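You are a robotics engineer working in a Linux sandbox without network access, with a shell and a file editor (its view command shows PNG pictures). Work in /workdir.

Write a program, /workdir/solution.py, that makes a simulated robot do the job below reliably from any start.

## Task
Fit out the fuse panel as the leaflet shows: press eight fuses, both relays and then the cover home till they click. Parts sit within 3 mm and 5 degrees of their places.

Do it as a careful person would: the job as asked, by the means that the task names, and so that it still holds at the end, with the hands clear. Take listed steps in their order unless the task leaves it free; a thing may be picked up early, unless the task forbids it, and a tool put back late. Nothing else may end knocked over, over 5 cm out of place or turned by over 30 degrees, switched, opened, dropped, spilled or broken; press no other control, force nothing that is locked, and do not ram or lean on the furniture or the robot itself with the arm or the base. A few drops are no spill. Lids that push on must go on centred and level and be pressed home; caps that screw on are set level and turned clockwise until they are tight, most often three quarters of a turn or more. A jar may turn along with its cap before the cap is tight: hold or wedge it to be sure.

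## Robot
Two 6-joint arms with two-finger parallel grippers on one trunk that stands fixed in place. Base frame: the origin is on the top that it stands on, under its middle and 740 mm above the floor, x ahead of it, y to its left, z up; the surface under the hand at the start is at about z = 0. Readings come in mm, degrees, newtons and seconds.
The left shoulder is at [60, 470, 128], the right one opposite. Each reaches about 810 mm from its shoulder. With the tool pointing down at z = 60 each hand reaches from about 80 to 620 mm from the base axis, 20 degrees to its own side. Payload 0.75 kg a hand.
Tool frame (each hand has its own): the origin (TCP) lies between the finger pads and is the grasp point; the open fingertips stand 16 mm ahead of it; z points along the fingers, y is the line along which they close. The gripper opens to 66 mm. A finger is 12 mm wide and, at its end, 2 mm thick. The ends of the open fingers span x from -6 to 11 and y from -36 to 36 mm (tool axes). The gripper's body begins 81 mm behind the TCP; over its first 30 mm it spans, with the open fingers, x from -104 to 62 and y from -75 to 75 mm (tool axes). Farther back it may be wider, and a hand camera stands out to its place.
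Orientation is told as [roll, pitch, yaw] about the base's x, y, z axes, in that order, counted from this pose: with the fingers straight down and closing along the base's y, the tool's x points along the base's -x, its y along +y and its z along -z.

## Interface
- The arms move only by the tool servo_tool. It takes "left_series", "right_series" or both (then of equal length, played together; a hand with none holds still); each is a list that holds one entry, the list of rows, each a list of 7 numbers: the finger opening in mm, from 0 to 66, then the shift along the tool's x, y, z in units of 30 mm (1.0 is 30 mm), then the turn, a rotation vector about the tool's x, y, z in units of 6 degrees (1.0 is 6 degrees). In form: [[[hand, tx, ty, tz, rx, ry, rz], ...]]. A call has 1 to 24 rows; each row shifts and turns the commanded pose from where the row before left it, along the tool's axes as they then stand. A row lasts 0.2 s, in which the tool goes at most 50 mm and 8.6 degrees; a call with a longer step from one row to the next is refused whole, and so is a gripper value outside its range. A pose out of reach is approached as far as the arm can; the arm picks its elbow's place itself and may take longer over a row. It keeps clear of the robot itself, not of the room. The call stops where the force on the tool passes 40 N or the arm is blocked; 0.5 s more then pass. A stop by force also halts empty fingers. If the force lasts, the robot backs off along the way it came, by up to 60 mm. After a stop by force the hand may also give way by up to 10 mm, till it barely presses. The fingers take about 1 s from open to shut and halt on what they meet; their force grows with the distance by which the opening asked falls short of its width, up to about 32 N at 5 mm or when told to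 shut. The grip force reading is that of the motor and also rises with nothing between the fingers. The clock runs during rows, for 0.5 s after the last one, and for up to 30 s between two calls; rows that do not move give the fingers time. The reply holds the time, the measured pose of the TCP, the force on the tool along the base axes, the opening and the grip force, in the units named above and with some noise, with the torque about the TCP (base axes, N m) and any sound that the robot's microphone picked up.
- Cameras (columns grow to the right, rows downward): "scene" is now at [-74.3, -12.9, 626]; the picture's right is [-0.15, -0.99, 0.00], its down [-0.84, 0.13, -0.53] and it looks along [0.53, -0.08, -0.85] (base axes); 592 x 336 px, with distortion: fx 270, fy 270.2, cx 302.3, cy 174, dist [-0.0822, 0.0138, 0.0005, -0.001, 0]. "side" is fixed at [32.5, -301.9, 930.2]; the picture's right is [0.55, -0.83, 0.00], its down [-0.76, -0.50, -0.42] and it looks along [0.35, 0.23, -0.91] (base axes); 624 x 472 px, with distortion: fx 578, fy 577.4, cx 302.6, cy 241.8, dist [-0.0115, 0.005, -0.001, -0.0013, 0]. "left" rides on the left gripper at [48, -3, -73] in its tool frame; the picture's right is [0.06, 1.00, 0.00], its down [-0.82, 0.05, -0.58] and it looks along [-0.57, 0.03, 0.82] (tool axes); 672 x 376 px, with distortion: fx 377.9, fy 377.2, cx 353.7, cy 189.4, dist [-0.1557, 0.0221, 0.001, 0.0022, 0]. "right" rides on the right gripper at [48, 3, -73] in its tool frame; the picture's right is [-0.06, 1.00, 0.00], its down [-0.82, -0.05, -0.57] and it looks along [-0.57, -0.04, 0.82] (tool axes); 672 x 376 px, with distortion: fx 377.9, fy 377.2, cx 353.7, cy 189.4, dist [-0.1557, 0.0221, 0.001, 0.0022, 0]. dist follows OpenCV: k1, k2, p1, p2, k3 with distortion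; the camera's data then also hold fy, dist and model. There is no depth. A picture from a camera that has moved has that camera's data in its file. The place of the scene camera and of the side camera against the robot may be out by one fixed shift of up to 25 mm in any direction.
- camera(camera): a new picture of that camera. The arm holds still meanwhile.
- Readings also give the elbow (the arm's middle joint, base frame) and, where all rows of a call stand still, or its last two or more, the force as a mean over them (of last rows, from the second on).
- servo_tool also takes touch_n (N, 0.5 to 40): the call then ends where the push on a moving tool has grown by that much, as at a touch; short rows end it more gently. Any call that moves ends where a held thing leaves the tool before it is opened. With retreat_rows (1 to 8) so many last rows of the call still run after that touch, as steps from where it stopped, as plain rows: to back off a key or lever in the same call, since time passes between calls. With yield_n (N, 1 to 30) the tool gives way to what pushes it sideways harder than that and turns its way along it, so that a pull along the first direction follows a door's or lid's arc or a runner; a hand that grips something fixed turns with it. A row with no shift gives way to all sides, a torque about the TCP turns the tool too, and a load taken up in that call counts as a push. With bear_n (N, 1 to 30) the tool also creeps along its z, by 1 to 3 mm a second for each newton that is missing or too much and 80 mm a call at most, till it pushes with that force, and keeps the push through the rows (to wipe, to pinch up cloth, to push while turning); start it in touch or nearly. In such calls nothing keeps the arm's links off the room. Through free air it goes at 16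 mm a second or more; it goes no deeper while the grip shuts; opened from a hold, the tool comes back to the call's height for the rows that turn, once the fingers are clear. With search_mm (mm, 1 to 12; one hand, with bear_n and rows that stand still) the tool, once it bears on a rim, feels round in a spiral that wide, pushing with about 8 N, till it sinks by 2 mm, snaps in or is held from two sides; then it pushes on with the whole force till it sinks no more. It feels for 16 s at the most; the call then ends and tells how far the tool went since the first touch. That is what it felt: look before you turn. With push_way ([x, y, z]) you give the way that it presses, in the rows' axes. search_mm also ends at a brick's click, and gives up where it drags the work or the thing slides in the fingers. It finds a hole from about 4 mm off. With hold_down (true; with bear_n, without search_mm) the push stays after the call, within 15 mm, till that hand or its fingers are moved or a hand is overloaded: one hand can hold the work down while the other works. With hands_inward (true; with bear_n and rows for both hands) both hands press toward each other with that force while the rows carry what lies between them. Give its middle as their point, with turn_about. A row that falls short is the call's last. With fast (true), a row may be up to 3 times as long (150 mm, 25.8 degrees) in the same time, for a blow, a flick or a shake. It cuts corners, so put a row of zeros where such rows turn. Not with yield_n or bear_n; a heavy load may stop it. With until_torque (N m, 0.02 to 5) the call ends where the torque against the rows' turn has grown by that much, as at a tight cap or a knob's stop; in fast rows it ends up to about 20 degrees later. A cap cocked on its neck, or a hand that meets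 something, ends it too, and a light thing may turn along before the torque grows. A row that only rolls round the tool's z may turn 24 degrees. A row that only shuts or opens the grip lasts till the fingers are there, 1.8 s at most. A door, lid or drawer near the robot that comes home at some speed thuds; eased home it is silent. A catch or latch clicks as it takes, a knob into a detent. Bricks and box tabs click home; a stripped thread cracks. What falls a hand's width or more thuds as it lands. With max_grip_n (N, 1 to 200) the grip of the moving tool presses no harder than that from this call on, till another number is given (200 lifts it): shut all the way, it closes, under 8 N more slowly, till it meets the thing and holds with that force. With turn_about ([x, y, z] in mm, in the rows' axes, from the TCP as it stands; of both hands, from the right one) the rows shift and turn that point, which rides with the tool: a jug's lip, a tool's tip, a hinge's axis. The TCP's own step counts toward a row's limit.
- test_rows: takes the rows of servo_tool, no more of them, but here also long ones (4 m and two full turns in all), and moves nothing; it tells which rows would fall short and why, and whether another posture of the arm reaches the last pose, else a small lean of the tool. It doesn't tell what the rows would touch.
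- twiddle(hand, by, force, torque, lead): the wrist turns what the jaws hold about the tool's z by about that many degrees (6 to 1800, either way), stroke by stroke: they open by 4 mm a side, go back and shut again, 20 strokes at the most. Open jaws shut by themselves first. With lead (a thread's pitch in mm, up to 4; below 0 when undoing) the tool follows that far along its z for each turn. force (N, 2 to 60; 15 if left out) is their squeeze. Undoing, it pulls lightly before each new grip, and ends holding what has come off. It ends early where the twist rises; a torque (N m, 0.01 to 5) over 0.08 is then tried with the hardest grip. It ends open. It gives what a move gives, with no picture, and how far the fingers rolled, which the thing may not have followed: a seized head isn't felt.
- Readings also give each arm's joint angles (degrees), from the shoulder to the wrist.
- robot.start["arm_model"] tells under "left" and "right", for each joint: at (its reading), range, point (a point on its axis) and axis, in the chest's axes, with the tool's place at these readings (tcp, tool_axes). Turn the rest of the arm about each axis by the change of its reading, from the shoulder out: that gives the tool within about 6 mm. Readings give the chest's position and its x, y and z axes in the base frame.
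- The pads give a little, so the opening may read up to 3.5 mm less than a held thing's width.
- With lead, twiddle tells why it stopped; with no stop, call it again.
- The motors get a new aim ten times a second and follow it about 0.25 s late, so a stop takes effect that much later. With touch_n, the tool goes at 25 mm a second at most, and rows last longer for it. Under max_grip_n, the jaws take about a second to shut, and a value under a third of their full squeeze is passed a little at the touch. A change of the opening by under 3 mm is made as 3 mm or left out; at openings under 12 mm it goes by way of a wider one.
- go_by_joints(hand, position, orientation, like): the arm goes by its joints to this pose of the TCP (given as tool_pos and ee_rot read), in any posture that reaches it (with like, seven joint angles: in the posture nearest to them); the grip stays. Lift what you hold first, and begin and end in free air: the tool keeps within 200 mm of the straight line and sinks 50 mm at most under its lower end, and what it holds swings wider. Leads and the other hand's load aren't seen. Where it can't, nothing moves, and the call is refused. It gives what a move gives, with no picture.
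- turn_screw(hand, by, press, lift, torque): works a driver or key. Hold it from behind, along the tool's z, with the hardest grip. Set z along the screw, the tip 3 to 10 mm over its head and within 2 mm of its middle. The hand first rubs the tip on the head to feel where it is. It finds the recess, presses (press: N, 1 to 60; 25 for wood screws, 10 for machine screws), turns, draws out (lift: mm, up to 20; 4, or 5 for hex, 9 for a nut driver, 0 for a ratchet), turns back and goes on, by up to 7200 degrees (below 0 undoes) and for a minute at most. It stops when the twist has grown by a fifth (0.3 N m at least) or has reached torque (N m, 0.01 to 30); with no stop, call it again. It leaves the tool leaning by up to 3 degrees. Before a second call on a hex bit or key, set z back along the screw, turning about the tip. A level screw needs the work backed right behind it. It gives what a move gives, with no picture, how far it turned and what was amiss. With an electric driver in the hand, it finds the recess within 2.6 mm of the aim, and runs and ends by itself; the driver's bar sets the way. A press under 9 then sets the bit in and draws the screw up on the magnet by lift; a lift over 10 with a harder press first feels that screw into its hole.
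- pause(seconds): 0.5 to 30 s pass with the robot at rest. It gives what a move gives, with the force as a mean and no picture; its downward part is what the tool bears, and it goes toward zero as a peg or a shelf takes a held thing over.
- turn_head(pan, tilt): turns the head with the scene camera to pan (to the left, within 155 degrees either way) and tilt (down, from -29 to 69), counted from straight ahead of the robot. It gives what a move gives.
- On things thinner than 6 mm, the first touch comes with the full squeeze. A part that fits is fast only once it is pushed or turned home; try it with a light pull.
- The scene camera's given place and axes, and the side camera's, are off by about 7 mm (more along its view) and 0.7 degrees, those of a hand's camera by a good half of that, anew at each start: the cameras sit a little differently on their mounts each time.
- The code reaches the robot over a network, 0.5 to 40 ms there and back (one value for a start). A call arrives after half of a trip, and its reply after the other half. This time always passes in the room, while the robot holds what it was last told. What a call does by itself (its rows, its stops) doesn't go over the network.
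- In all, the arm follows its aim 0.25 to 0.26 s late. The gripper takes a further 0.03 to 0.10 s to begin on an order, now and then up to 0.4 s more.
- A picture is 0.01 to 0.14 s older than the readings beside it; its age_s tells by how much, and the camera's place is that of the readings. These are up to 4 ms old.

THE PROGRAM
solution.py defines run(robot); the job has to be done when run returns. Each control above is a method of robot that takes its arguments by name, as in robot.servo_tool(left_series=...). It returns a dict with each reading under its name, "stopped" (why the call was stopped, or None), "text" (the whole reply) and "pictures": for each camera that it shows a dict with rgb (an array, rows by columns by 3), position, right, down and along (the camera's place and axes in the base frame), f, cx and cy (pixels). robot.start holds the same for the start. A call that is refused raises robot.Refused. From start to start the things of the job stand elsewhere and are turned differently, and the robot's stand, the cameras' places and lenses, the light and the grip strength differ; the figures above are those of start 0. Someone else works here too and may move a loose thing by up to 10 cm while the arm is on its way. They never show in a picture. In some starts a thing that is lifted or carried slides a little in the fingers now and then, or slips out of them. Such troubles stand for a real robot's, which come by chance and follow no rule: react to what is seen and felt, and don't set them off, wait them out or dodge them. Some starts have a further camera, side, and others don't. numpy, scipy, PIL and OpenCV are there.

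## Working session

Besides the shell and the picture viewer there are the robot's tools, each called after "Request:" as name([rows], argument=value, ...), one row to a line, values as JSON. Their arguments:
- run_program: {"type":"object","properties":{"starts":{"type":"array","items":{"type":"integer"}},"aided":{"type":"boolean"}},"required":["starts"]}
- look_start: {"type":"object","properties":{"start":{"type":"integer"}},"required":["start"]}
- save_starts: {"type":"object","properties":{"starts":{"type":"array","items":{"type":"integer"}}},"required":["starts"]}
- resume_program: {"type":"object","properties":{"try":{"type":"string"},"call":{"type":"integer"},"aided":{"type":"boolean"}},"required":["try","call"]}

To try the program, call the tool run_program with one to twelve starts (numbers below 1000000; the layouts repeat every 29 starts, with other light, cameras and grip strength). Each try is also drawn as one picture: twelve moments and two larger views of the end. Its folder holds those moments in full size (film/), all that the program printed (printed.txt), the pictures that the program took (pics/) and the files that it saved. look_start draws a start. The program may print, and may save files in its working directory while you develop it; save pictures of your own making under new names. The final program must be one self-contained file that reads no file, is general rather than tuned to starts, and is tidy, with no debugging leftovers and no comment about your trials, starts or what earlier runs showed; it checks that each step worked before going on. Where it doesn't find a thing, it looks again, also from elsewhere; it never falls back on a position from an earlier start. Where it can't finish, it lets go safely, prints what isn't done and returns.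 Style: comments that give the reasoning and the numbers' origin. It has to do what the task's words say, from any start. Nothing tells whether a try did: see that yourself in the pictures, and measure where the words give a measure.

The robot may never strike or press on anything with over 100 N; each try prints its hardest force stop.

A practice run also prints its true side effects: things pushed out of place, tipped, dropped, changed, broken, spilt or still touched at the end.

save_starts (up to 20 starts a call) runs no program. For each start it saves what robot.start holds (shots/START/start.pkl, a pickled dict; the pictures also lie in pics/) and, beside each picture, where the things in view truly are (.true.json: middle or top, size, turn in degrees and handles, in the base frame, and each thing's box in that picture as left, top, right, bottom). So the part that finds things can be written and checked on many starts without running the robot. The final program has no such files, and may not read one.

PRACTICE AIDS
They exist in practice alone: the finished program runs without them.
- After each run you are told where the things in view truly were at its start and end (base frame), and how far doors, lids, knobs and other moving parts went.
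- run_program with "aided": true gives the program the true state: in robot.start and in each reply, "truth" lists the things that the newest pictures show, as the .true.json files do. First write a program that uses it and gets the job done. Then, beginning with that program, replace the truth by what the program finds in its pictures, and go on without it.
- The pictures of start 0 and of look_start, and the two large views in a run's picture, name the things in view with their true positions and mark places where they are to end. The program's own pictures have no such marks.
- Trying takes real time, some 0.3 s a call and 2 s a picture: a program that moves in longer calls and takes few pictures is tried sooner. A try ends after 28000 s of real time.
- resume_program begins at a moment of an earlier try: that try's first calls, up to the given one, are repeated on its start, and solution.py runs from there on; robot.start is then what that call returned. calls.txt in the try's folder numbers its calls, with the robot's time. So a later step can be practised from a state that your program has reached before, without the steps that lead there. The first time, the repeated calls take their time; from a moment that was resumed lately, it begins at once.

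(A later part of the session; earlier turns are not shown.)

```bash
cd /workdir && cat src/f_outline.py src/g_room.py src/h_plan.py src/i_ready.py
```

```text
# ---------------------------------------------------------------- outlines

def corners_of(box):
    return np.array(np.meshgrid(*box, indexing="ij"), float).reshape(3, -1).T


def outline(view, corners, p):
    """Points on the silhouette of some convex solids at pose p, a few pixels apart, and the outward normals."""
    pixels = [view.project(apply(p, c)).astype(np.float32) for c in corners]
    hulls = [cv2.convexHull(uv, returnPoints=False)[:, 0] for uv in pixels]
    sides = []
    for uv, hull in zip(pixels, hulls):
        along = uv[np.roll(hull, -1)] - uv[hull]
        sides.append(along[:, ::-1] * vec(1, -1) / (norm(along)[:, None] + 1e-9))
    points, normals = [np.zeros((0, 3))], [np.zeros((0, 2))]
    for k, hull in enumerate(hulls):
        for a, b, normal in zip(hull, np.roll(hull, -1), sides[k]):
            length = norm(pixels[k][b] - pixels[k][a])
            if not 4 < length < 1000:
                continue
            share = np.linspace(2, length - 2, min(int(length / 2), 30))[:, None] / length
            line = corners[k][a] + share * (corners[k][b] - corners[k][a])
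            just_outside = view.project(apply(p, line)) + 0.2 * normal
            for uv, other, outward in zip(pixels, hulls, sides):
                covered = (((just_outside[:, None] - uv[other]) * outward).sum(-1) < 0).all(1)
                line, just_outside = line[~covered], just_outside[~covered]
            points.append(line)
            normals.append(np.tile(normal, (len(line), 1)))
    return np.vstack(points), np.vstack(normals)


def find_edges(image, pixels, normals, reach, floor):
    """Where, along each normal, an image of `how much like the thing` drops to nothing.

    The drop is judged against the level inside, so that a dim face counts as much as a bright one.
    Returns the offsets in pixels and whether a drop above `floor` was there.
    """
    steps = np.arange(-reach - 2, reach + 2.1, 0.5)
    lines = pixels[:, None] + normals[:, None] * steps[:, None]
    sideways = normals[:, None, ::-1] * vec(1, -1)
    profile = np.mean([read_at(image, lines + side * sideways) for side in (-1, 0, 1)], axis=0)
    drop = profile[:, :-8] - profile[:, 8:]
    slope = np.maximum(profile[:, :-2] - profile[:, 2:], 0)
    score = drop * slope[:, 3:-3] / (np.abs(profile[:, :-8]) + np.abs(profile[:, 8:]) + 4 * floor) ** 1.7
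    best, each = score.argmax(1), np.arange(len(pixels))
    near = best[:, None] + np.arange(7)
    weight = slope[each[:, None], near] ** 2 + 1e-12
    return (weight * steps[1:-1][near]).sum(1) / weight.sum(1), drop[each, best] > floor


def fit_outline(layers, prior, doubt, reaches, start=None):
    """The pose, near `prior` within `doubt` (six values along its axes), whose outlines fit best.

    A layer is (view, image, floor, solids). Returns the pose and, for each layer, the share of its
    visible outline that lies on an edge.
    """
    step = np.zeros(6) if start is None else difference(prior, start)
    for reach in reaches:
        sightings = []
        for view, image, floor, solids in layers:
            points, normals = outline(view, solids, nudged(prior, step))
            pixels = view.project(apply(nudged(prior, step), points))
            visible = view.shows(pixels)
            points, normals, pixels = points[visible], normals[visible], pixels[visible]
            offsets, found = find_edges(image, pixels, normals, reach, floor) if len(points) else (np.zeros(0), [])
            edges = pixels + normals * offsets[:, None]
            sightings.append((view, points[found], normals[found], edges[found], len(points)))

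        def misses(s):
            p = nudged(prior, s)
            return [((view.project(apply(p, points)) - edges) * normals).sum(1) for view, points, normals, edges, _ in sightings]

        noise, count = 0.2 + 0.15 * reach, sum(map(len, misses(step)))
        step = solve(lambda s: np.r_[np.concatenate(misses(s)) / noise, s / doubt], step, np.repeat((0.02, 1e-3), 3), 5,
                     np.r_[np.ones(count), np.full(6, 9)])
    return nudged(prior, step), [(np.abs(miss) < 1).sum() / max(seen[-1], 12) for miss, seen in zip(misses(step), sightings)]

# ---------------------------------------------------------------- the things, and room for the hand

def skin(box, spacing):
    """Points on the faces of a box."""
    axes = [np.linspace(low, high, 2 + int((high - low) / spacing)) for low, high in box]
    points = np.array(np.meshgrid(*axes)).reshape(3, -1).T
    return points[(points[..., None] == np.array(box)).any((1, 2))]


class Shape:
    """A part's own frame starts in the middle of its head: x runs to the pins, y along its width."""

    def __init__(self, boxes, length, pins, head, seated):
        self.head = corners_of(((0, 0), (-head[0], head[0]), (-head[1], head[1])))  # what stands out on the head's face
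        self.pins = pins  # y of a pin's middle, half its width, and z of its outer face
        self.solids, self.seated = [corners_of(box) for box in boxes], seated  # seated: the head's height at home
        self.body = np.c_[np.min(boxes, axis=(0, 2)), np.max(boxes, axis=(0, 2))]
        self.whole = np.array([(0, length), *self.body[1:]])
        self.middle, self.half = self.body.mean(1), np.ptp(self.body, axis=1) / 2
        self.take_gap = 2 * self.half[1] + 14  # the opening with which the hand comes down on it
        reach = pins[0] + pins[1]
        self.points = np.vstack([skin(self.body, 5), skin(((self.body[0, 1], length), (-reach, reach), (-pins[2], pins[2])), 4)])


# Sizes from outlines in close pictures; the fuse is the standard blade type, with a rim on its head.
# A relay's head bears a white label.
FUSE = Shape([((0, 2.2), (-9.55, 9.55), (-2.46, 2.46)), ((2.2, 12.1), (-9.27, 9.27), (-2.42, 2.42))],
             length=18.8, pins=(4.6, 2.6, 0.3), head=(9.7, 2.65), seated=49.4)
RELAY = Shape([((0, 22), (-11, 11), (-7.12, 7.12)), ((22, 24.2), (-10.97, 10.97), (-7.5, 7.5))],
              length=31.0, pins=(3.95, 1.55, 4.0), head=(8.07, 4.63), seated=61.3)

TABLE = grid((-290, 330), (-380, 290), 20, 0).reshape(-1, 3)  # where the job's things may lie
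LEVELS = 0, 10, 18, 28, 40  # the table, the board, the holder, the panel's tier and its plate
HOLDER = ((-115, 115), (-45, 45), (0, 18))
COVER = ((-98, 98), (-55, 55), (0, 42))
COVER_HANDLE = ((-21.7, 21.7), (-5.8, 5.8), (42, 56))
HANDLE_TOP = COVER_HANDLE[2][1]
LEAFLET_FACE = pose(rot(Y * 28 * DEG))
LEAFLET = ((0, 170), (-210, 210), (0, 301))  # its face, and all that lies behind it


def shape_of(name):
    return RELAY if name == "relay" else FUSE


class Part:
    def __init__(self, name, p):
        self.name, self.pose = name, p
        self.shape = shape_of(name)
        self.home = False

    @property
    def middle(self):
        return apply(self.pose, self.shape.middle)


# The rest of the hand, measured like FINGER: rails, camera, the motor that stands out behind, and the wrist.
HAND_BODY = np.vstack([skin(box, 19) for box in (
    ((-26, 26), (-76, 76), (-118, -86)), ((40, 70), (-18, 18), (-115, -86)), ((-140, -80), (-27, 27), (-168, -112)),
    ((-108, 58), (-30, 30), (-130, -97)), ((-50, 35), (-36, 36), (-250, -130)))])


def hand_skin(gap):
    """Points on the hand, and the room that each needs: the farther from the tips, the less sure it is."""
    depths = vec(0, 2, 4, 7, 10, 14, 18, 23, 29, 36, 44, 53, 63, 74, 85)
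    x0, x1, inner, outer = (np.interp(depths, FINGER[:, 0], column) for column in FINGER.T[1:])
    fingers = [np.c_[x0 + share * (x1 - x0), way * (gap / 2 + y), -depths]
               for share in (0, 0.33, 0.67, 1) for y in (inner, outer) for way in (-1, 1)]
    points = np.vstack(fingers + [HAND_BODY])
    return points, 0.7 - 0.045 * points[:, 2]


def distances(points, blocks):
    """From each point to the nearest of some (pose, box) blocks; below 0 inside one."""
    frames = np.array([p for p, _ in blocks], np.float32)
    boxes = np.array([box for _, box in blocks], np.float32)
    local = (np.float32(points) - frames[:, None, :3, 3]) @ frames[:, :3, :3]
    beyond = np.maximum(boxes[:, None, :, 0] - local, local - boxes[:, None, :, 1])
    return (norm(np.maximum(beyond, 0)) + np.minimum(beyond.max(-1), 0)).min(0)


def hidden(eye, points, blocks):
    """Whether one of the blocks stands between the eye and each point."""
    frames, boxes = np.array([p for p, _ in blocks]), np.array([box for _, box in blocks])
    start = (eye - frames[:, None, :3, 3]) @ frames[:, :3, :3]
    way = (points - eye) @ frames[:, :3, :3] + 1e-9
    a, b = (boxes[:, None, :, 0] - start) / way, (boxes[:, None, :, 1] - start) / way
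    return (np.maximum(np.minimum(a, b).max(-1), 0) < np.minimum(np.maximum(a, b).min(-1), 1)).any(0)


class Room:
    """What stands on the table, in the panel's frame."""

    def __init__(self, panel):
        self.robot_base = inv(panel)
        self.parts = []
        self.holder = self.cover = None
        self.duds = []  # places where something looked like a part but was none
        self.last_seen = {}  # by name: where to look first for a thing that has gone missing
        self.leaflet = flat_pose(140, 0, 0)  # the middle of its foot; till it is measured, keep well clear

    def surroundings(self):
        """What stands round the work, as (pose, box) blocks."""
        here = np.eye(4)
        blocks = [(self.robot_base, ((-55, 55), (-55, 55), (0, 130))), (self.robot_base, ((-40, 40), (-40, 40), (0, 700)))]
        blocks += [(self.robot_base, ((-60, 165), (y - 110, y + 110), (0, 70))) for y in (-470, 470)]  # the arms' feet
        blocks += [(self.leaflet @ LEAFLET_FACE, LEAFLET), (here, ((372, 470), (-900, 900), (0, 900)))]  # and the wall
        blocks += [(here, ((57, 75), (y - 8, y + 8), (0, 28))) for y in (-30, 30)]  # the panel's two terminal posts
        # Other work stands on both sides: a tray of parts and a food mill on the left, a cake on the right.
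        blocks += [(here, ((-120, 140), (318, 460), (0, 50))), (here, ((-170, 365), (362, 900), (0, 135)))]
        return blocks + [(here, ((-260, 60), (-700, -390), (0, 72)))]

    def tops(self):
        """The panel's three steps and the holder: what a part may lie on."""
        blocks = [(np.eye(4), ((-x, x), (-y, y), (0, z))) for (x, y), z in ((BOARD, 10), (TIER, 28), (PLATE, PLATE_TOP))]
        return blocks + [(self.holder, HOLDER)] * (self.holder is not None)

    def top_under(self, point):
        return max([0] + [box[2][1] for p, box in self.tops() if within(apply(inv(p), point), 0, (box[0][1], box[1][1]))])

    def props(self):
        """What a part may lean on."""
        return self.tops() + [(part.pose, part.shape.body) for part in self.parts if part.home]

    def fixtures(self):
        spares = self.holder, ((-105, 105), (-32, 32), (0, 29))  # spare fuses stand 10 mm out of its slots
        return self.surroundings() + self.tops() + [spares] * (self.holder is not None)

    def blocks(self, without=None):
        blocks = self.fixtures() + [(part.pose, part.shape.whole) for part in self.parts if part is not without]
        if self.cover is not None and without is not COVER:
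            blocks += [(self.cover, COVER), (self.cover, COVER_HANDLE)]
        return blocks

    def clearance(self, arm, hand, gap, without=None, load=np.zeros((0, 3))):
        """Room to spare round the hand, the forearm and `load` (points in the hand's frame)."""
        points, needs = hand_skin(gap)
        wrist, elbow = apply(hand, (0, 0, -216)), apply(arm.base, arm.chain.elbow(arm.joints_for(hand)))
        body = apply(hand, points)
        table = (body[:, 2] - needs)[points[:, 2] < -20].min()
        points = np.vstack([body, np.linspace(wrist, elbow, 9), apply(hand, load)])
        needs = np.r_[needs, np.full(9, 45), np.zeros(len(load))]
        return min(table + 3, (distances(points, self.blocks(without)) - needs).min())

    def table_colour(self, view):
        """The colour of the bare table in a view; None if too little of it shows."""
        bare = TABLE[(distances(TABLE, self.blocks()) > 8) & ~hidden(view.pose[:3, 3], TABLE + Z, self.blocks())]
        pixels = view.project(bare)
        pixels = pixels[view.shows(pixels)]
        return np.percentile(read_at(view.rgb, pixels[None])[0], 60, axis=0) + 1 if len(pixels) > 8 else None

    def lacks(self, name):
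        if name == "cover":
            return self.cover is None
        return sum(part.name == name for part in self.parts) < sum(socket[0] == name for socket in SOCKETS)

    def loose(self, name):
        return [part for part in self.parts if part.name == name and not part.home]

    def lose(self, thing, place, why):
        """Strike off a part or the cover, to be looked for round that place; returns the setback."""
        if thing is COVER:
            self.cover, self.last_seen["cover"] = None, place
        else:
            self.parts.remove(thing)
            self.last_seen[thing.name] = place
        return Setback(why)

    def allows(self, arm, hand, gap, without=None, margin=4 * DEG):
        """Whether the arm can come straight down onto this pose."""
        return (all(arm.chain.margin(arm.joints_for(shifted(hand, Z * up))) > margin for up in (0, 60))
                and all(self.clearance(arm, shifted(hand, Z * up), gap, without) > 0 for up in (0, 25, 60, 100)))

# ---------------------------------------------------------------- planning

HOVER = 1.2  # tips that rub on the table drag the hand aside when they shut
TRAVEL_HEIGHT = 115.0  # tips over the cover, the cake and the seated relays, with the arm's sag to spare


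def raised(arm, hand, height):
    """Joint values up a vertical line to that height, as far as the arm can follow it."""
    path = [arm.joints_for(hand)]
    for up in np.arange(20, height - hand[2, 3] + 20, 20):
        q = arm.joints_for(shifted(hand, Z * up))
        if arm.chain.margin(q) < DEG or np.abs(q - path[-1]).max() > 30 * DEG:
            break
        path.append(q)
    return path


def spaced(corners):
    """Joint values along straight ways between the corners, so close that no part of the arm jumps 40 mm."""
    levers = vec(650, 600, 450, 200, 230, 150)
    return np.vstack([np.linspace(a, b, 2 + int(norm((b - a) * levers) / 30))[1:] for a, b in zip(corners, corners[1:])])


def travel(arm, room, goal, gap=None):
    """Rise, swing across by the joints, and come down to `goal`."""
    height = TRAVEL_HEIGHT - min([0, *(arm.load @ goal[2, :3])])
    up, down = raised(arm, arm.hand_at(arm.aim), height), raised(arm, goal, height)[::-1]
    ends = np.array([up[-1], down[0]])
    for wanted in (22, 8):
        # Where the straight swing would graze something, the shoulder first lifts and the elbow draws in.
        for lift, tuck in ((0, 0), (7, 0), (14, 14), (15, 0), (25, 15), (35, 35), (25, -5), (48, 38)):
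            vias = ends + vec(0, -lift, tuck, 0, 0, 0) * DEG
            if lift and min(map(arm.chain.margin, vias)) < DEG:
                continue
            path = spaced([ends[0], *vias, ends[1]])
            # The ends may have to be near something; the room that is asked for grows with the way from them.
            from_end = 25 * np.minimum(np.arange(len(path)), np.arange(len(path))[::-1])
            if all(room.clearance(arm, arm.hand_at(q), OPEN, arm.held, arm.load) > min(wanted, 0.2 * way)
                   for q, way in zip(path, from_end) if way > 25):
                arm.play(up[1:])
                arm.play([ends[0], *(vias if lift else []), ends[1], *down], gap)
                return
    raise Setback("no free way for the arm")


def upright_grip(shape, tilt):
    """The hand in a lying part's frame, leaning back over its head by `tilt`, camera side down.

    Turned by a right angle, the part stands upright with the camera looking down on its head. The
    lower corner of the tips sits just over the table; the other one stays clear of the plate.
    """
    corner = vec(0.8 if shape is FUSE else 6.0, 0, max(HOVER - shape.half[2], -3.5))
    return pose(pointing_down(0, -tilt), corner + TIP_HALF * vec(np.cos(tilt), 0, np.sin(tilt)))


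def seat_of(shape, x, y):
    """A part's pose in its socket, with the side that lay on top toward the robot."""
    return pose(np.column_stack([-Z, -Y, -X]), (x, y, shape.seated))


def opening(width, slack):
    return min(width + 2 * slack, OPEN)


def free_spots(room, part):
    """Places with open table round them, the nearest to the panel first: the model is best there."""
    spots = grid((-250, 150), (-330, 250), 20, 8).reshape(-1, 3)
    spots = spots[distances(spots, room.blocks(part)) > 26]
    return spots[np.argsort(norm(spots))] * vec(1, 1, 0)


def takeable(arm, room, part, lying, grip, margin):
    """Whether the hand fits there, with nothing between its low camera and the part's head."""
    if not room.allows(arm, lying @ grip, part.shape.take_gap, part, margin):
        return False
    sight = np.linspace((lying @ grip @ inv(arm.tips))[:3, 3], lying[:3, 3], 15)
    return distances(sight, room.blocks(part)).min() > 13


def open_places(room, part):
    """Yield poses, flat on the table and turned every way, in which a part would lie free."""
    for spot in free_spots(room, part):
        for heading in np.arange(0, 360, 15) * DEG:
            yield flat_pose(*spot[:2], heading, part.shape.half[2]) @ pose(place=-part.shape.middle)


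def stagings(arm, room, part, grip):
    """Yield poses, flat on the table, from which the arm can take the part with that upright grip."""
    for margin in (14 * DEG, 7 * DEG):
        for lying in open_places(room, part):
            # The part never lands exactly as planned, so the take must also work a little off.
            if all(takeable(arm, room, part, nudged(lying, way * vec(3, 3, 0, 0, 0, 4 * DEG)), grip, margin) for way in (0, -1, 1)):
                yield lying


def fetch_grips(part):
    """Ways to pinch a part as it lies, the surest first: (hand, opening, the part once it is squeezed)."""
    shape, axes = part.shape, part.pose[:3, :3]
    corners = apply(part.pose, corners_of(shape.whole))
    flat = abs(axes[2, 2]) > 0.8
    options = []
    for axis, cost in ((1, 0), (0, 3), (2, 5)):  # across its width, end to end, across its thickness
        if abs(axes[2, axis]) > 0.72:
            continue
        square = np.arctan2(axes[1, axis], axes[0, axis])
        for skew in (0, 12, -12, 24, -24, 36, -36):
            across = rot(Z * (square + skew * DEG)) @ X
            extent = corners @ across
            centre = part.middle + across * ((extent.max() + extent.min()) / 2 - part.middle @ across)
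            squeezed = pose(rot(Z * skew * DEG) @ axes, centre + rot(Z * skew * DEG) @ (part.pose[:3, 3] - centre))
            lowest = max(corners[:, 2].min() + HOVER, centre[2] - 5)
            for side in (-90, 90):
                for lean in vec(0, 15, -15, 30, -30, 45, -45) * DEG:
                    turned = pointing_down(square + (skew + side) * DEG, lean)
                    for rise in np.arange(0, corners[:, 2].max() - lowest - 3.5, 4):
                        hand = pose(turned, (*centre[:2], lowest + rise + TIP_HALF * abs(np.sin(lean))))
                        for slack, tight in ((6, 0), (3.5, 2), (2, 4)):
                            options.append((cost + abs(skew) / 5 + abs(lean) * 3 * flat + rise / 3 + tight,
                                            hand, opening(np.ptp(extent), slack), squeezed))
    options.sort(key=lambda option: option[0])
    return [option[1:] for option in options]


def laid_down(shape, hand, held, lying):
    """The hand's pose that lays a held part as nearly as it can in the pose `lying`.

    The hand only swings about its closing line, till its camera or its motor nears the table:
    a part topples the rest of the way.
    """
    line = hand[:3, 1]
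    lean = np.arctan2(np.cross(-Z, hand[:3, 2]) @ line, -hand[2, 2])
    flat = [np.arctan2(np.cross(up, Z) @ line, up[2]) for up in (held[:3, 2], -held[:3, 2])]
    possible = np.clip(flat, -48 * DEG - lean, 32 * DEG - lean)
    swing = rot(line * possible[np.abs(possible - flat).argmin()])
    turn = rot(Z * (yaw_of(lying) - yaw_of(swing @ held[:3, :3]))) @ swing
    move = pose(turn, apply(lying, shape.middle) - turn @ apply(held, shape.middle))
    ends = np.vstack([apply(move @ held, corners_of(shape.whole)), apply(move @ hand, TIP_HALF * np.array([X, -X]))])
    return shifted(move @ hand, Z * (0.5 - ends[:, 2].min()))


def vantages(arm, room, target, distance, leans=(35, 22, 48, 8, -6), stride=15):
    """Hand poses in reach, well over the table, from which the camera looks straight at a point."""
    for lean in vec(*leans) * DEG:  # at 35 degrees the camera looks straight down
        for yaw in np.arange(0, 360, stride) * DEG:
            camera = pose(pointing_down(yaw, lean)) @ inv(arm.tips)
            hand = pose(pointing_down(yaw, lean), target - camera[:3, 2] * distance - camera[:3, 3])
            if arm.chain.margin(arm.joints_for(hand)) > 5 * DEG and room.clearance(arm, hand, OPEN) > 15:
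                yield hand


def look_from(arm, room, hand):
    travel(arm, room, hand, OPEN)
    arm.rest()
    return arm.look()


def watch(arm, room, target, distance, unlike=()):
    """Take a picture of a point, as steeply as may be and 30 degrees from each of the views `unlike`."""
    others = [(target - view.pose[:3, 3]) / norm(target - view.pose[:3, 3]) for view in unlike]
    options = []
    for reach in (distance, 1.4 * distance):
        for hand in vantages(arm, room, target, reach):
            camera = hand @ inv(arm.tips)
            apart = np.arccos(np.clip(max([0.87] + [camera[:3, 2] @ other for other in others]), -1, 1))
            ring = target + np.vstack([np.eye(3), -np.eye(3)[:2]]) * vec(10, 10, 3)
            options.append((4 * camera[2, 2] - 5 * apart + 0.3 * np.abs(arm.joints_for(hand) - arm.q).max() + 2 * reach / distance
                            + hidden(camera[:3, 3], ring, room.fixtures()).sum(), hand))
    return look_from(arm, room, min(options, key=lambda option: option[0])[1]) if options else None

# ---------------------------------------------------------------- getting an arm ready

def park(arm, room):
    """Take the hand up and out to its own side, ahead of its shoulder."""
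    place = arm.chain.shoulder * vec(0, 1, 0) + vec(290, 0, 270)
    hand = arm.hand_at(arm.chain.joints(pose(pointing_down(), place)))
    if norm(hand[:3, 3] - arm.hand[:3, 3]) > 50:
        travel(arm, room, hand, OPEN)


def calibrate(arm, room):
    """Fit the arm's model to views of the panel from postures as unlike as possible; measure the tips."""
    hands = [hand for distance in (220, 280) for hand in vantages(arm, room, Z * PLATE_TOP, distance)]
    blank = arm.framed(arm.robot.start["pictures"][arm.side], OPEN)
    words = np.c_[WORDS[:, :2], np.full(len(WORDS), PLATE_TOP)]
    # The first view is aimed with the roughest model, so it should show the labels with room round them.
    shown = np.array([[np.min([blank.shows(blank.project(words + off, hand @ inv(arm.tips)))
                               for off in reach * np.array([X, -X, Y, -Y])], axis=0).sum() for reach in (11, 25)]
                      for hand in hands])
    joints = np.array([arm.joints_for(hand) for hand in hands]) * vec(3, 3, 3, 1, 1, 0.5)
    novelty = np.full(len(hands), 9.0)
    for _ in range(14):
        if len(arm.sightings) >= 6:
            break
        merit = novelty * (shown[:, 0] >= min(10, shown[:, 0].max() - 2)) if arm.sightings else shown.sum(1) * np.minimum(novelty, 1)
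        choice = merit.argmax()
        novelty = np.minimum(novelty, norm(joints - joints[choice]))
        view = look_from(arm, room, hands[choice])
        agree = fit_camera(view, (10, 3 * DEG), (True, True, False, False)) if arm.sightings else 0
        if agree < 8:
            view.pose = arm.camera_at(arm.q)
            agree = lock_on(view) - 4
        if agree >= 8:
            arm.learn(view)
    if len(arm.sightings) < 4:
        raise Setback("the panel's labels were not seen clearly")
    # The tips show against bare table, which is all round the panel; a few views make sure of it.
    side = np.sign(arm.chain.shoulder[1])
    for count, (x, y) in enumerate([(-170, 120), (-190, 20), (-140, 210), (120, 160), (-170, -80), (120, 60)]):
        view = watch(arm, room, vec(x, side * y, 0), 260)
        if count >= 1 and view and arm.find_tips(view):
            return
    raise Setback("the fingertips were not seen clearly")
```

```bash
cd /workdir && cat src/j_parts.py src/k_locate.py src/l_fixtures.py src/m_survey.py
```

```text
# ---------------------------------------------------------------- telling the parts apart

# Against the table's grey: the span of hues in degrees, and the least chroma. Glare adds white,
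# which leaves the hue as it is. Wood has the hue of orange, but under half its chroma.
COLOURS = {"red": (-15, 9, 0.25), "brown": (9, 25, 0.13), "orange": (25, 41, 0.44), "yellow": (41, 65, 0.3),
           "green": (105, 165, 0.18), "blue": (-165, -118, 0.25)}


def hue_and_chroma(tone):
    red, green, blue = np.moveaxis(tone, -1, 0)
    return np.arctan2(0.866 * (green - blue), red - (green + blue) / 2) / DEG, np.ptp(tone, axis=-1)


def body_layer(name, view):
    """What fit_outline needs to find a part's edges: its own hue, or for a relay its darkness."""
    if name == "relay":
        return view, 1.1 - view.tone.mean(2), 0.05, RELAY.solids
    own = np.mean(COLOURS[name][:2]) * DEG
    return view, view.tone @ np.float32(np.cos(own - vec(0, 120, 240) * DEG)), 0.04, FUSE.solids


def head_layer(name, view):
    """The same for the face of its head alone, which shows well even over the dark panel."""
    _, image, floor, _ = body_layer(name, view)
    return view, 1.1 - image if name == "relay" else image, floor, [shape_of(name).head]


def painted(view, blocks, grow):
    """A mask of the pixels that show some blocks, each made larger by `grow`."""
    mask = np.zeros(view.clear.shape, np.uint8)
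    for p, box in blocks:
        points = apply(p, skin(np.array(box) + vec(-grow, grow), 25))
        local = apply(inv(view.pose), points)
        points = points[local[:, 2] > 0.45 * norm(local)]
        if len(points) > 2:
            cv2.fillConvexPoly(mask, cv2.convexHull(view.project(points).round().astype(np.int32)), 1)
    return mask > 0


class Blob:
    """A patch of a part's colour: where its line of sight comes to rest, and how large it is there."""

    def __init__(self, name, view, contour, room):
        self.name, self.view = name, view
        self.rim = cv2.convexHull(contour)[:, 0]
        self.rays = view.rays(self.rim)[:, :2].astype(np.float32)
        moments = cv2.moments(self.rays * 1000)
        self.ray = view.pose[:3, :3] @ vec(moments["m10"] / moments["m00"], moments["m01"] / moments["m00"], 1000) / 1000
        half = shape_of(name).half[2]
        # It lies on the highest top that is under its line of sight.
        self.level = max(level for level in LEVELS if level <= room.top_under(self.at(level + half)))
        self.point = self.at(self.level + half)

    def at(self, height):
        eye = self.view.pose[:3, 3]
        return eye + self.ray * (height - eye[2]) / min(self.ray[2], -0.05)

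    def sides(self, point):
        """Its least and greatest side in mm, if it were at that point."""
        return np.sort(cv2.minAreaRect(self.rays * 1000)[1]) / 1000 * apply(inv(self.view.pose), point)[2]


def blobs_in(view, room):
    """All patches that may be a loose part, and the dark bars that may be the cover's handle."""
    scale = view.focal[0] / view.pose[2, 3]  # pixels to the mm
    hue, chroma = hue_and_chroma(cv2.GaussianBlur(view.tone, (0, 0), 0.7))
    masks = [(name, (hue > low) & (hue <= high) & (chroma > least), chroma + 0.05) for name, (low, high, least) in COLOURS.items()]
    grey = cv2.blur(view.tone.max(2), (2, 2))
    table = np.where(painted(view, room.tops(), 2.5) | (view.clear < 1), np.float32(1), grey)
    ground = np.minimum(cv2.morphologyEx(table, cv2.MORPH_CLOSE, np.ones((int(45 * scale),) * 2)), 1.1)  # wipes out a relay
    # A relay in the board's shadow only stands out at a darker level.
    masks += [("relay", (table < share * ground) & (chroma < 0.13), 1 / (grey + 0.02)) for share in 0.66 * 0.88 ** np.arange(9)]
    inside = cv2.erode(view.clear, np.ones((5, 5)), borderValue=0)
    blobs = []
    for name, mask, strength in masks:
        size = int((3 if name == "relay" else 1.2) * scale + 2) | 1
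        mask = cv2.morphologyEx(np.uint8(mask), cv2.MORPH_OPEN, np.ones((size, size)))
        for contour in cv2.findContours(mask, cv2.RETR_EXTERNAL, cv2.CHAIN_APPROX_NONE)[0]:
            rim = np.float32(contour[:, 0])
            if cv2.contourArea(contour) < 25 or read_at(inside, rim[None]).mean() < 0.85:
                continue
            outward = (rim - rim.mean(0)) / (norm(rim - rim.mean(0))[:, None] + 1e-6)
            inner, outer, beyond = (np.log(read_at(strength, (rim + way * outward)[None]) + 1e-3) for way in (-2, 2.5, 7))
            blob = Blob(name, view, contour, room)
            blob.sharp = np.median(inner - outer - np.clip(outer - beyond, 0, 0.15)) > 0.3  # unlike a shadow
            short, long = blob.sides(blob.point)
            if name == "relay" and blob.sharp and abs(blob.sides(blob.at(HANDLE_TOP))[1] - 48) < 9 and 7 < short < 30:
                blob.name, blob.point = "cover", blob.at(HANDLE_TOP - 3)
            elif not ((12 < short < 34 and 18 < long < 40) if name == "relay" else (blob.sharp and 2.5 < short < 20 and 11 < long < 26)):
                continue
            if (within(blob.point, TABLE.mean(0)[:2], np.ptp(TABLE, axis=0)[:2] / 2 + 40)
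                    and not hidden(view.pose[:3, 3], blob.point[None], room.surroundings())[0]
                    and all(other.name != blob.name or norm(other.point - blob.point) > 10 or blob.sharp > other.sharp for other in blobs)):
                blobs.append(blob)
    return blobs

# ---------------------------------------------------------------- how a part lies

# Heading, pitch and roll in degrees: a part rests on one of its faces, or leans about one of its edges.
RESTING = [(heading, *tip) for heading in range(0, 180, 3) for tip in ((0, 0), (90, 0), (0, 90))]
LEANING = [(heading, *tip) for heading in range(0, 180, 5) for angle in (-65, -52, -40, -28, -16, 16, 28, 40, 52, 65)
           for tip in ((angle, 0), (0, angle))]


def match_turns(name, view, centre, axes):
    """Slide the outline of the part's body, turned in each of many ways, over the picture's edges.

    Returns for each turn how well it fits at best (0 to 1), and the pixel of its middle there.
    """
    half, reach = shape_of(name).half, 60 + int(20 * view.focal[0] / norm(centre - view.pose[:3, 3]))
    middle = view.project(centre).round()
    window = middle + grid((-reach, reach), (-reach, reach), 1, 0)[..., :2]
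    _, image, floor, _ = body_layer(name, view)
    patch = read_at(image, window)
    if name == "relay":  # in the shade its edges are faint, but as large a share of the light
        patch = -0.5 * np.log(np.maximum(1.1 - patch, 0.02))
    slope = -np.stack(np.gradient(cv2.GaussianBlur(patch, (0, 0), 0.9) - cv2.GaussianBlur(patch, (0, 0), 3)), -1)
    ways = np.arange(24) * 15 * DEG
    facing = np.maximum(slope @ np.array([np.cos(ways), np.sin(ways)]) / (norm(slope)[..., None] + 1e-9), 0) ** 6
    maps = np.moveaxis(facing, -1, 0) * norm(slope) / (norm(slope) + 0.15 * floor) * read_at(view.clear, window)
    either = maps + np.roll(maps, 12, axis=0)  # edges between faces, and a relay's against deep shade, go either way
    maps = np.float32([np.maximum(maps, either * (0.7 if name == "relay" else 0)), either]).ravel()

    # A box shows six edges between a face that is seen and one that is not, and three between seen faces.
    seen = np.sign((view.pose[:3, 3] - centre) @ axes + 1e-9) * half
    ends = np.array([[seen * np.roll((end, *sides), k) for end in (-1, 1)] for sides in ((1, -1), (-1, 1), (1, 1)) for k in range(3)])
    ends = view.project(centre + np.einsum("nij,eknj->neki", axes, ends)) - middle
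    along = ends[:, :, 1] - ends[:, :, 0]
    normal = along[..., ::-1] * vec(1, -1)
    normal *= np.sign((normal * ends.sum(2)).sum(-1))[..., None]
    which = np.round(np.arctan2(normal[..., 1], normal[..., 0]) / (15 * DEG)).astype(int) % 24 + np.repeat((0, 0, 24), 3)
    points = (ends[:, :, :1] + along[:, :, None] * np.linspace(0.1, 0.9, 6)[:, None]).round().astype(int) + reach
    size = 2 * reach + 1
    index = (which[..., None] * size + points[..., 0]) * size + points[..., 1]
    slides = grid((-15, 15), (-15, 15), 1, 0)[..., :2].reshape(-1, 2).astype(int)
    lengths = norm(along) * np.repeat((1, 1, 0.4), 3)
    weights = np.repeat(lengths / lengths.sum(1, keepdims=True) / 6, 6, axis=1)
    scores = np.array([weight @ maps[rows.reshape(-1, 1) + slides @ (size, 1)] for weight, rows in zip(weights, index)])
    return scores.max(1), view.project(centre) + slides[scores.argmax(1)]


def pin_contrast(shape, view, p):
    """How clearly two bright or dark pins, with a gap between, stand out of the part's foot."""
    middle, half, height = shape.pins
    side = np.sign(apply(inv(p), view.pose[:3, 3])[2])
    along = np.linspace(shape.body[0, 1] + 2, shape.whole[0, 1] - 1.2, 5)
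    strips = apply(p, [[(x, y, side * height) for x in along] for y in (-middle - half - 1.6, -middle, 0, middle, middle + half + 1.6)])
    if not view.shows(view.project(strips.reshape(-1, 3))).all():
        return 0.0
    level = view.sample(view.tone, strips).mean(1)
    steps = level[[1, 1, 3, 3]] - level[[0, 2, 2, 4]]
    typical = steps.mean(0)
    return max(np.sort(steps @ typical)[:2].mean() / (norm(typical) * np.sqrt(3) + 1e-6), 0) / level.mean()


def turned_round(shape, p):
    """The same body with its head where its foot was."""
    return p @ pose(rot(Z * np.pi), 2 * shape.middle)


def locate(name, sights, level, props):
    """A part's pose from close sights (view, rough middle), lying on that level among `props`.

    Returns the pose, how well its outline fits, and by how much the pins favour this way round.
    """
    shape, rough = shape_of(name), sights[0][1]
    turns = RESTING + LEANING * bool(distances(rough[None], props)[0] < shape.whole[0, 1] * 0.7 + 4)
    axes = Rotation.from_euler("ZYX", turns, degrees=True).as_matrix()
    matches = [match_turns(name, *sight, axes) for sight in sights]
    fit = np.mean([scores for scores, _ in matches], axis=0)
    merit = fit + 0.04 * (axes[:, 2, 2] > 0.999)  # nearly all parts lie flat
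    options = []
    for _ in range(10):
        k = merit.argmax()
        height = level + np.abs(axes[k, 2]) @ shape.half
        # The views disagree by a mm or two; the steeper ones depend less on the height.
        points = np.array([view.hit(pixels[k], height) for (view, _), (_, pixels) in zip(sights, matches)])
        middle = np.average(points, axis=0, weights=[view.pose[2, 2] ** 8 + 1e-9 for view, _ in sights])
        p = pose(axes[k], middle - axes[k] @ shape.middle)
        for way in (p, turned_round(shape, p)):
            pins = sum(pin_contrast(shape, view, shifted(way, point - middle)) for (view, _), point in zip(sights, points))
            # It can be neither inside the table or a prop, nor lean on thin air.
            body = apply(way, shape.points)
            apart = distances(body, props).min()
            odd = max(level - body[:, 2].min() - 1, -apart - 1.5, (apart - 2.5) * (k >= len(RESTING)), 0)
            options.append((merit[k] + 0.3 * min(pins, 0.35) - 0.06 * min(odd, 3), way, fit[k], pins))
        merit[np.abs((axes * axes[k]).sum(1)).min(1) > np.cos(14 * DEG)] = -1
    _, best, quality, pins = max(options, key=lambda option: option[0])
    rival = max([0] + [other for _, p, fits, other in options if p[:3, 0] @ best[:3, 0] < 0.3 and fits > quality - 0.15])
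    return best if best[2, 2] >= 0 else best @ pose(rot(X * np.pi)), quality, pins - rival

# ---------------------------------------------------------------- the holder and the leaflet

# The holder's two rows of slots, five for fuses and one for a relay: middles and half sizes.
SLOTS = [((x, y), (3, 10)) for x in (-92, -56, -20, 16, 52) for y in (-21, 21)] + [((94, y), (7, 9)) for y in (-21, 21)]

# The leaflet's drawing "from above" is a dark rectangle on the white card.
DRAWING = apply(LEAFLET_FACE, corners_of(((0, 0), (-193.7, -56.2), (26, 110.5))))


def find_holder(views, room):
    """Lay all pictures flat at the height of its top, and slide a drawing of its slots over them."""
    def best_fit(frame, spans, step, yaws):
        half = np.full(2, 120.0) if np.ptp(yaws) > 1 else vec(120, 50)
        area = apply(frame, grid(*(spans + np.c_[-half, half]), step, HOLDER[2][1]))
        ink, count = 0, 1e-3
        for view in views:
            light = view.sample(cv2.GaussianBlur(view.rgb.mean(2), (0, 0), 0.7), area) + 8
            usable = view.sample(view.clear * ~painted(view, room.tops()[:3], 5), area) > 0.99
            light[~usable] = 8
            ground = cv2.morphologyEx(light, cv2.MORPH_CLOSE, np.ones((int(22 / step) | 1,) * 2))
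            ink, count = ink + np.clip(np.log(ground / light), 0, 0.6) * usable, count + usable
        stencil, fits = grid(*np.c_[-half, half], step, 0), []
        for yaw in yaws:
            drawing = np.float32(np.any([within(stencil @ rot(Z * yaw), *slot) for slot in SLOTS], axis=0))
            scores = cv2.matchTemplate(np.float32(ink / count), cv2.GaussianBlur(drawing, (0, 0), 1.5 / step), cv2.TM_CCOEFF_NORMED)
            place = spans[:, 0] + step * np.array(np.unravel_index(scores.argmax(), scores.shape))
            fits.append((scores.max(), frame @ flat_pose(*place, yaw)))
        return max(fits, key=lambda fit: fit[0])

    score, rough = best_fit(np.eye(4), np.c_[TABLE.min(0), TABLE.max(0)][:2], 2.5, np.arange(-90, 90, 2.5) * DEG)
    fits = [best_fit(rough @ flat_pose(0, 0, turn), np.tile((-14, 14), (2, 1)), 0.7, np.arange(-3, 3.1, 0.4) * DEG)
            for turn in (0, np.pi)]
    score, found = max(fits, key=lambda fit: fit[0])
    return found if score > 0.4 else None


def find_leaflet(views, guess):
    """The pose of the leaflet's foot, from its drawing; None if that is not seen near the guess."""
    layers = [(view, 1 - view.rgb[..., 2] / np.percentile(view.rgb[view.clear > 0][:, 2], 85), 0.1, [DRAWING]) for view in views]
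    ring = np.array([DRAWING.mean(0) + share * (corner + way * (other - corner) - DRAWING.mean(0)) for share in (0.85, 1.15)
                     for corner, other in zip(DRAWING[[0, 1, 3, 2]], DRAWING[[1, 3, 2, 0]]) for way in np.arange(0, 1, 0.1)])
    shifts = grid((-80, 80), (-80, 80), 4, 0).reshape(-1, 1, 3)
    scores = sum((view.sample(dark * view.clear, apply(guess, ring + shifts))
                  - 0.35 * view.sample(view.clear, apply(guess, ring + shifts))) @ np.repeat((1, -1), 40) for view, dark, *_ in layers)
    start = nudged(guess, np.r_[shifts[scores.argmax(), 0], 0, 0, 0])
    found, shares = fit_outline(layers, start, vec(10, 10, 0.5, 0.2 * DEG, 0.2 * DEG, 8 * DEG), (14, 10, 6, 3))
    return flat_pose(*found[:2, 3], yaw_of(found)) if max(shares) > 0.3 else None


def fit_cover(view, prior, doubt, walls=True):
    """Fit the cover by its dark handle and by its walls, which are a little darker than the table.

    Returns the pose and the shares of the handle's and of the walls' outline that were found.
    """
    dark = 1.3 - cv2.GaussianBlur(view.tone.mean(2), (0, 0), 0.7)
    layers = [(view, dark, 0.05, [corners_of(COVER_HANDLE)]), (view, dark, 0.025, [corners_of(COVER)])]
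    return fit_outline(layers[:1 + walls], prior, doubt, (10, 7, 4, 2))


def locate_cover(blob):
    """The cover's pose from a view of its handle, and how well the walls bear it out."""
    rim = blob.view.hit(blob.rim, HANDLE_TOP - 3)[:, :2]
    middle, (length, width), angle = cv2.minAreaRect(np.float32(rim))
    doubt = vec(4, 4, 0.5, 0.2 * DEG, 0.2 * DEG, 8 * DEG)
    rough, _ = fit_cover(blob.view, flat_pose(*middle, (angle + 90 * (width > length)) * DEG), doubt, walls=False)
    found, shares = fit_cover(blob.view, rough, doubt)
    return flat_pose(*found[:2, 3], yaw_of(found)), min(shares)

# ---------------------------------------------------------------- looking over the table

def sweep(arms, room, spots, distance):
    """Yield pictures, each of as many unseen spots as may be, till all in reach have been seen."""
    unseen = np.ones(len(spots), bool)
    targets = np.unique((spots / 90).round() * 90, axis=0)
    for arm in arms:
        blank = arm.framed(arm.robot.start["pictures"][arm.side], OPEN)
        margin = int(2 * 14 * blank.focal[0] / distance)  # so that a part on the spot shows whole
        blank.clear = cv2.erode(blank.clear, np.ones((margin, margin)), borderValue=0)
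        hands, shown = [], []
        for target in targets:
            for hand in vantages(arm, room, target, distance, (35, 15), 30):
                camera = hand @ inv(arm.tips)
                sight = spots - camera[:3, 3]
                seen = unseen & blank.shows(blank.project(spots, camera)) & (sight[:, 2] < -0.7 * norm(sight))
                seen[seen] = ~hidden(camera[:3, 3], spots[seen], room.fixtures())
                hands.append(hand)
                shown.append(seen)
        joints = np.array([arm.joints_for(hand) for hand in hands])
        while hands:
            gains = (np.array(shown) & unseen).sum(1)
            if gains.max() < max(3, 0.03 * unseen.sum()):
                break
            park_others(arms, arm, room)
            choice = (gains / (2 + np.abs(joints - arm.q).max(1))).argmax()
            unseen &= ~shown[choice]
            yield look_from(arm, room, hands[choice])


def park_others(arms, arm, room):
    for other in arms:
        if other is not arm:
            park(other, room)


def nearest_first(arms, point):
    return sorted(arms, key=lambda arm: norm(apply(arm.base, arm.chain.shoulder) - point))


def close_look(arms, room, point, distance, unlike=()):
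    """A view of a point by whichever arm gets there; None if neither does."""
    for arm in nearest_first(arms, point):
        park_others(arms, arm, room)
        view = watch(arm, room, point, distance, unlike)
        if view:
            return view
    return None


def blob_near(view, room, name, point, reach):
    blobs = [blob for blob in blobs_in(view, room) if blob.name == name and norm(blob.point - point) < reach]
    return min(blobs, key=lambda blob: norm(blob.point - point), default=None)


def examine(arms, room, name, point, level, view=None):
    """Measure the part that seems to lie there, from up to three sides; None if it is no such part.

    A close view that is already at hand may be enough, if it leaves no doubt.
    """
    sights, enough = [], 1 if view else 2
    while len(sights) < 3:
        view = view or close_look(arms, room, point, 175, [seen for seen, _ in sights])
        if view is None:
            return None
        blob = blob_near(view, room, name, point, 10 if sights else 22)
        sights.append((view, blob.point if blob else point))
        found, quality, pins = locate(name, sights, level, room.props())
        dbg('  examine', name, len(sights), blob is not None, apply(found, shape_of(name).middle), found[2, :3], round(quality, 2), round(pins, 2))  #D
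        if quality < 0.3 and len(sights) > 2 - enough:
            return None
        point, view = apply(found, shape_of(name).middle) if quality > 0.3 else point, None
        if len(sights) >= enough and quality > 0.6 - 0.05 * len(sights) and pins > 0.12 / len(sights):
            break
    return Part(name, found) if quality > 0.4 else None


def examine_cover(arms, room, point):
    views = []
    for distance in (260, 300):
        view = close_look(arms, room, point, distance, views)
        blob = view and blob_near(view, room, "cover", point, 25)
        if blob:
            found, share = locate_cover(blob)
            dbg('  cover', found[:2, 3], yaw_of(found) / DEG, share)  #D
            if share > 0.3:
                return found
        views += [view] if view else []
    return None


def candidates_in(views, room):
    """Patches that may be something that is lacking: the cover's handle first, then the likeliest."""
    rated = []
    for blob in (blob for view in views for blob in blobs_in(view, room) if room.lacks(blob.name)):
        if blob.name == "cover":
            rated.append((blob, locate_cover(blob)[1] - 0.2))
        else:
            _, quality, pins = locate(blob.name, [(blob.view, blob.point)], blob.level, room.props())
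            rated.append((blob, quality + min(pins, 0.3) + 0.1 * blob.sharp - 0.45))

    def promise(candidate):
        blob, merit = candidate
        alike = [m for other, m in rated if other.name == blob.name and norm(other.point - blob.point) < 15]
        dud = any(norm(blob.point - place) < 15 for place in room.duds)
        return blob.name == "cover", not dud, np.mean(alike) * min(len(alike), 3) ** 0.5 + 0.01 * merit

    return [blob for blob, merit in sorted(rated, key=promise, reverse=True) if merit > -0.1]


def search(arms, room, middle, radius, distance):
    """Look over the table round a point for all that is lacking, and put what is found in the room."""
    spots = TABLE[norm((TABLE - middle)[:, :2]) < radius]
    spots = spots + np.outer([room.top_under(spot) + 4 for spot in spots], Z)
    spots = spots[distances(spots, room.surroundings()) > 3]
    if room.lacks("cover"):
        spots = np.vstack([spots, spots[::3] * vec(1, 1, 0) + Z * HANDLE_TOP])
    views = list(sweep(arms, room, spots, distance))
    dbg('search', middle, radius, len(views))  #D
    if room.holder is None:
        room.holder = find_holder(views, room)
        dbg('holder', None if room.holder is None else room.holder[:2, 3])  #D
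    tried = [(part.name, part.middle) for part in room.parts]
    for blob in candidates_in(views, room):
        if not room.lacks(blob.name) or any(name == blob.name and norm(blob.point - place) < 14 for name, place in tried):
            continue
        if blob.name == "cover":
            room.cover = found = examine_cover(arms, room, blob.point)
        elif room.cover is not None and hidden(blob.view.pose[:3, 3], blob.point[None], [(room.cover, COVER_HANDLE)])[0]:
            continue
        else:
            found = examine(arms, room, blob.name, blob.point, blob.level)
            if found and all(norm(found.middle - part.middle) > 4 for part in room.parts):
                room.parts.append(found)
                tried.append((found.name, found.middle))
        tried.append((blob.name, blob.point))
        if found is None:
            room.duds.append(blob.point)
```

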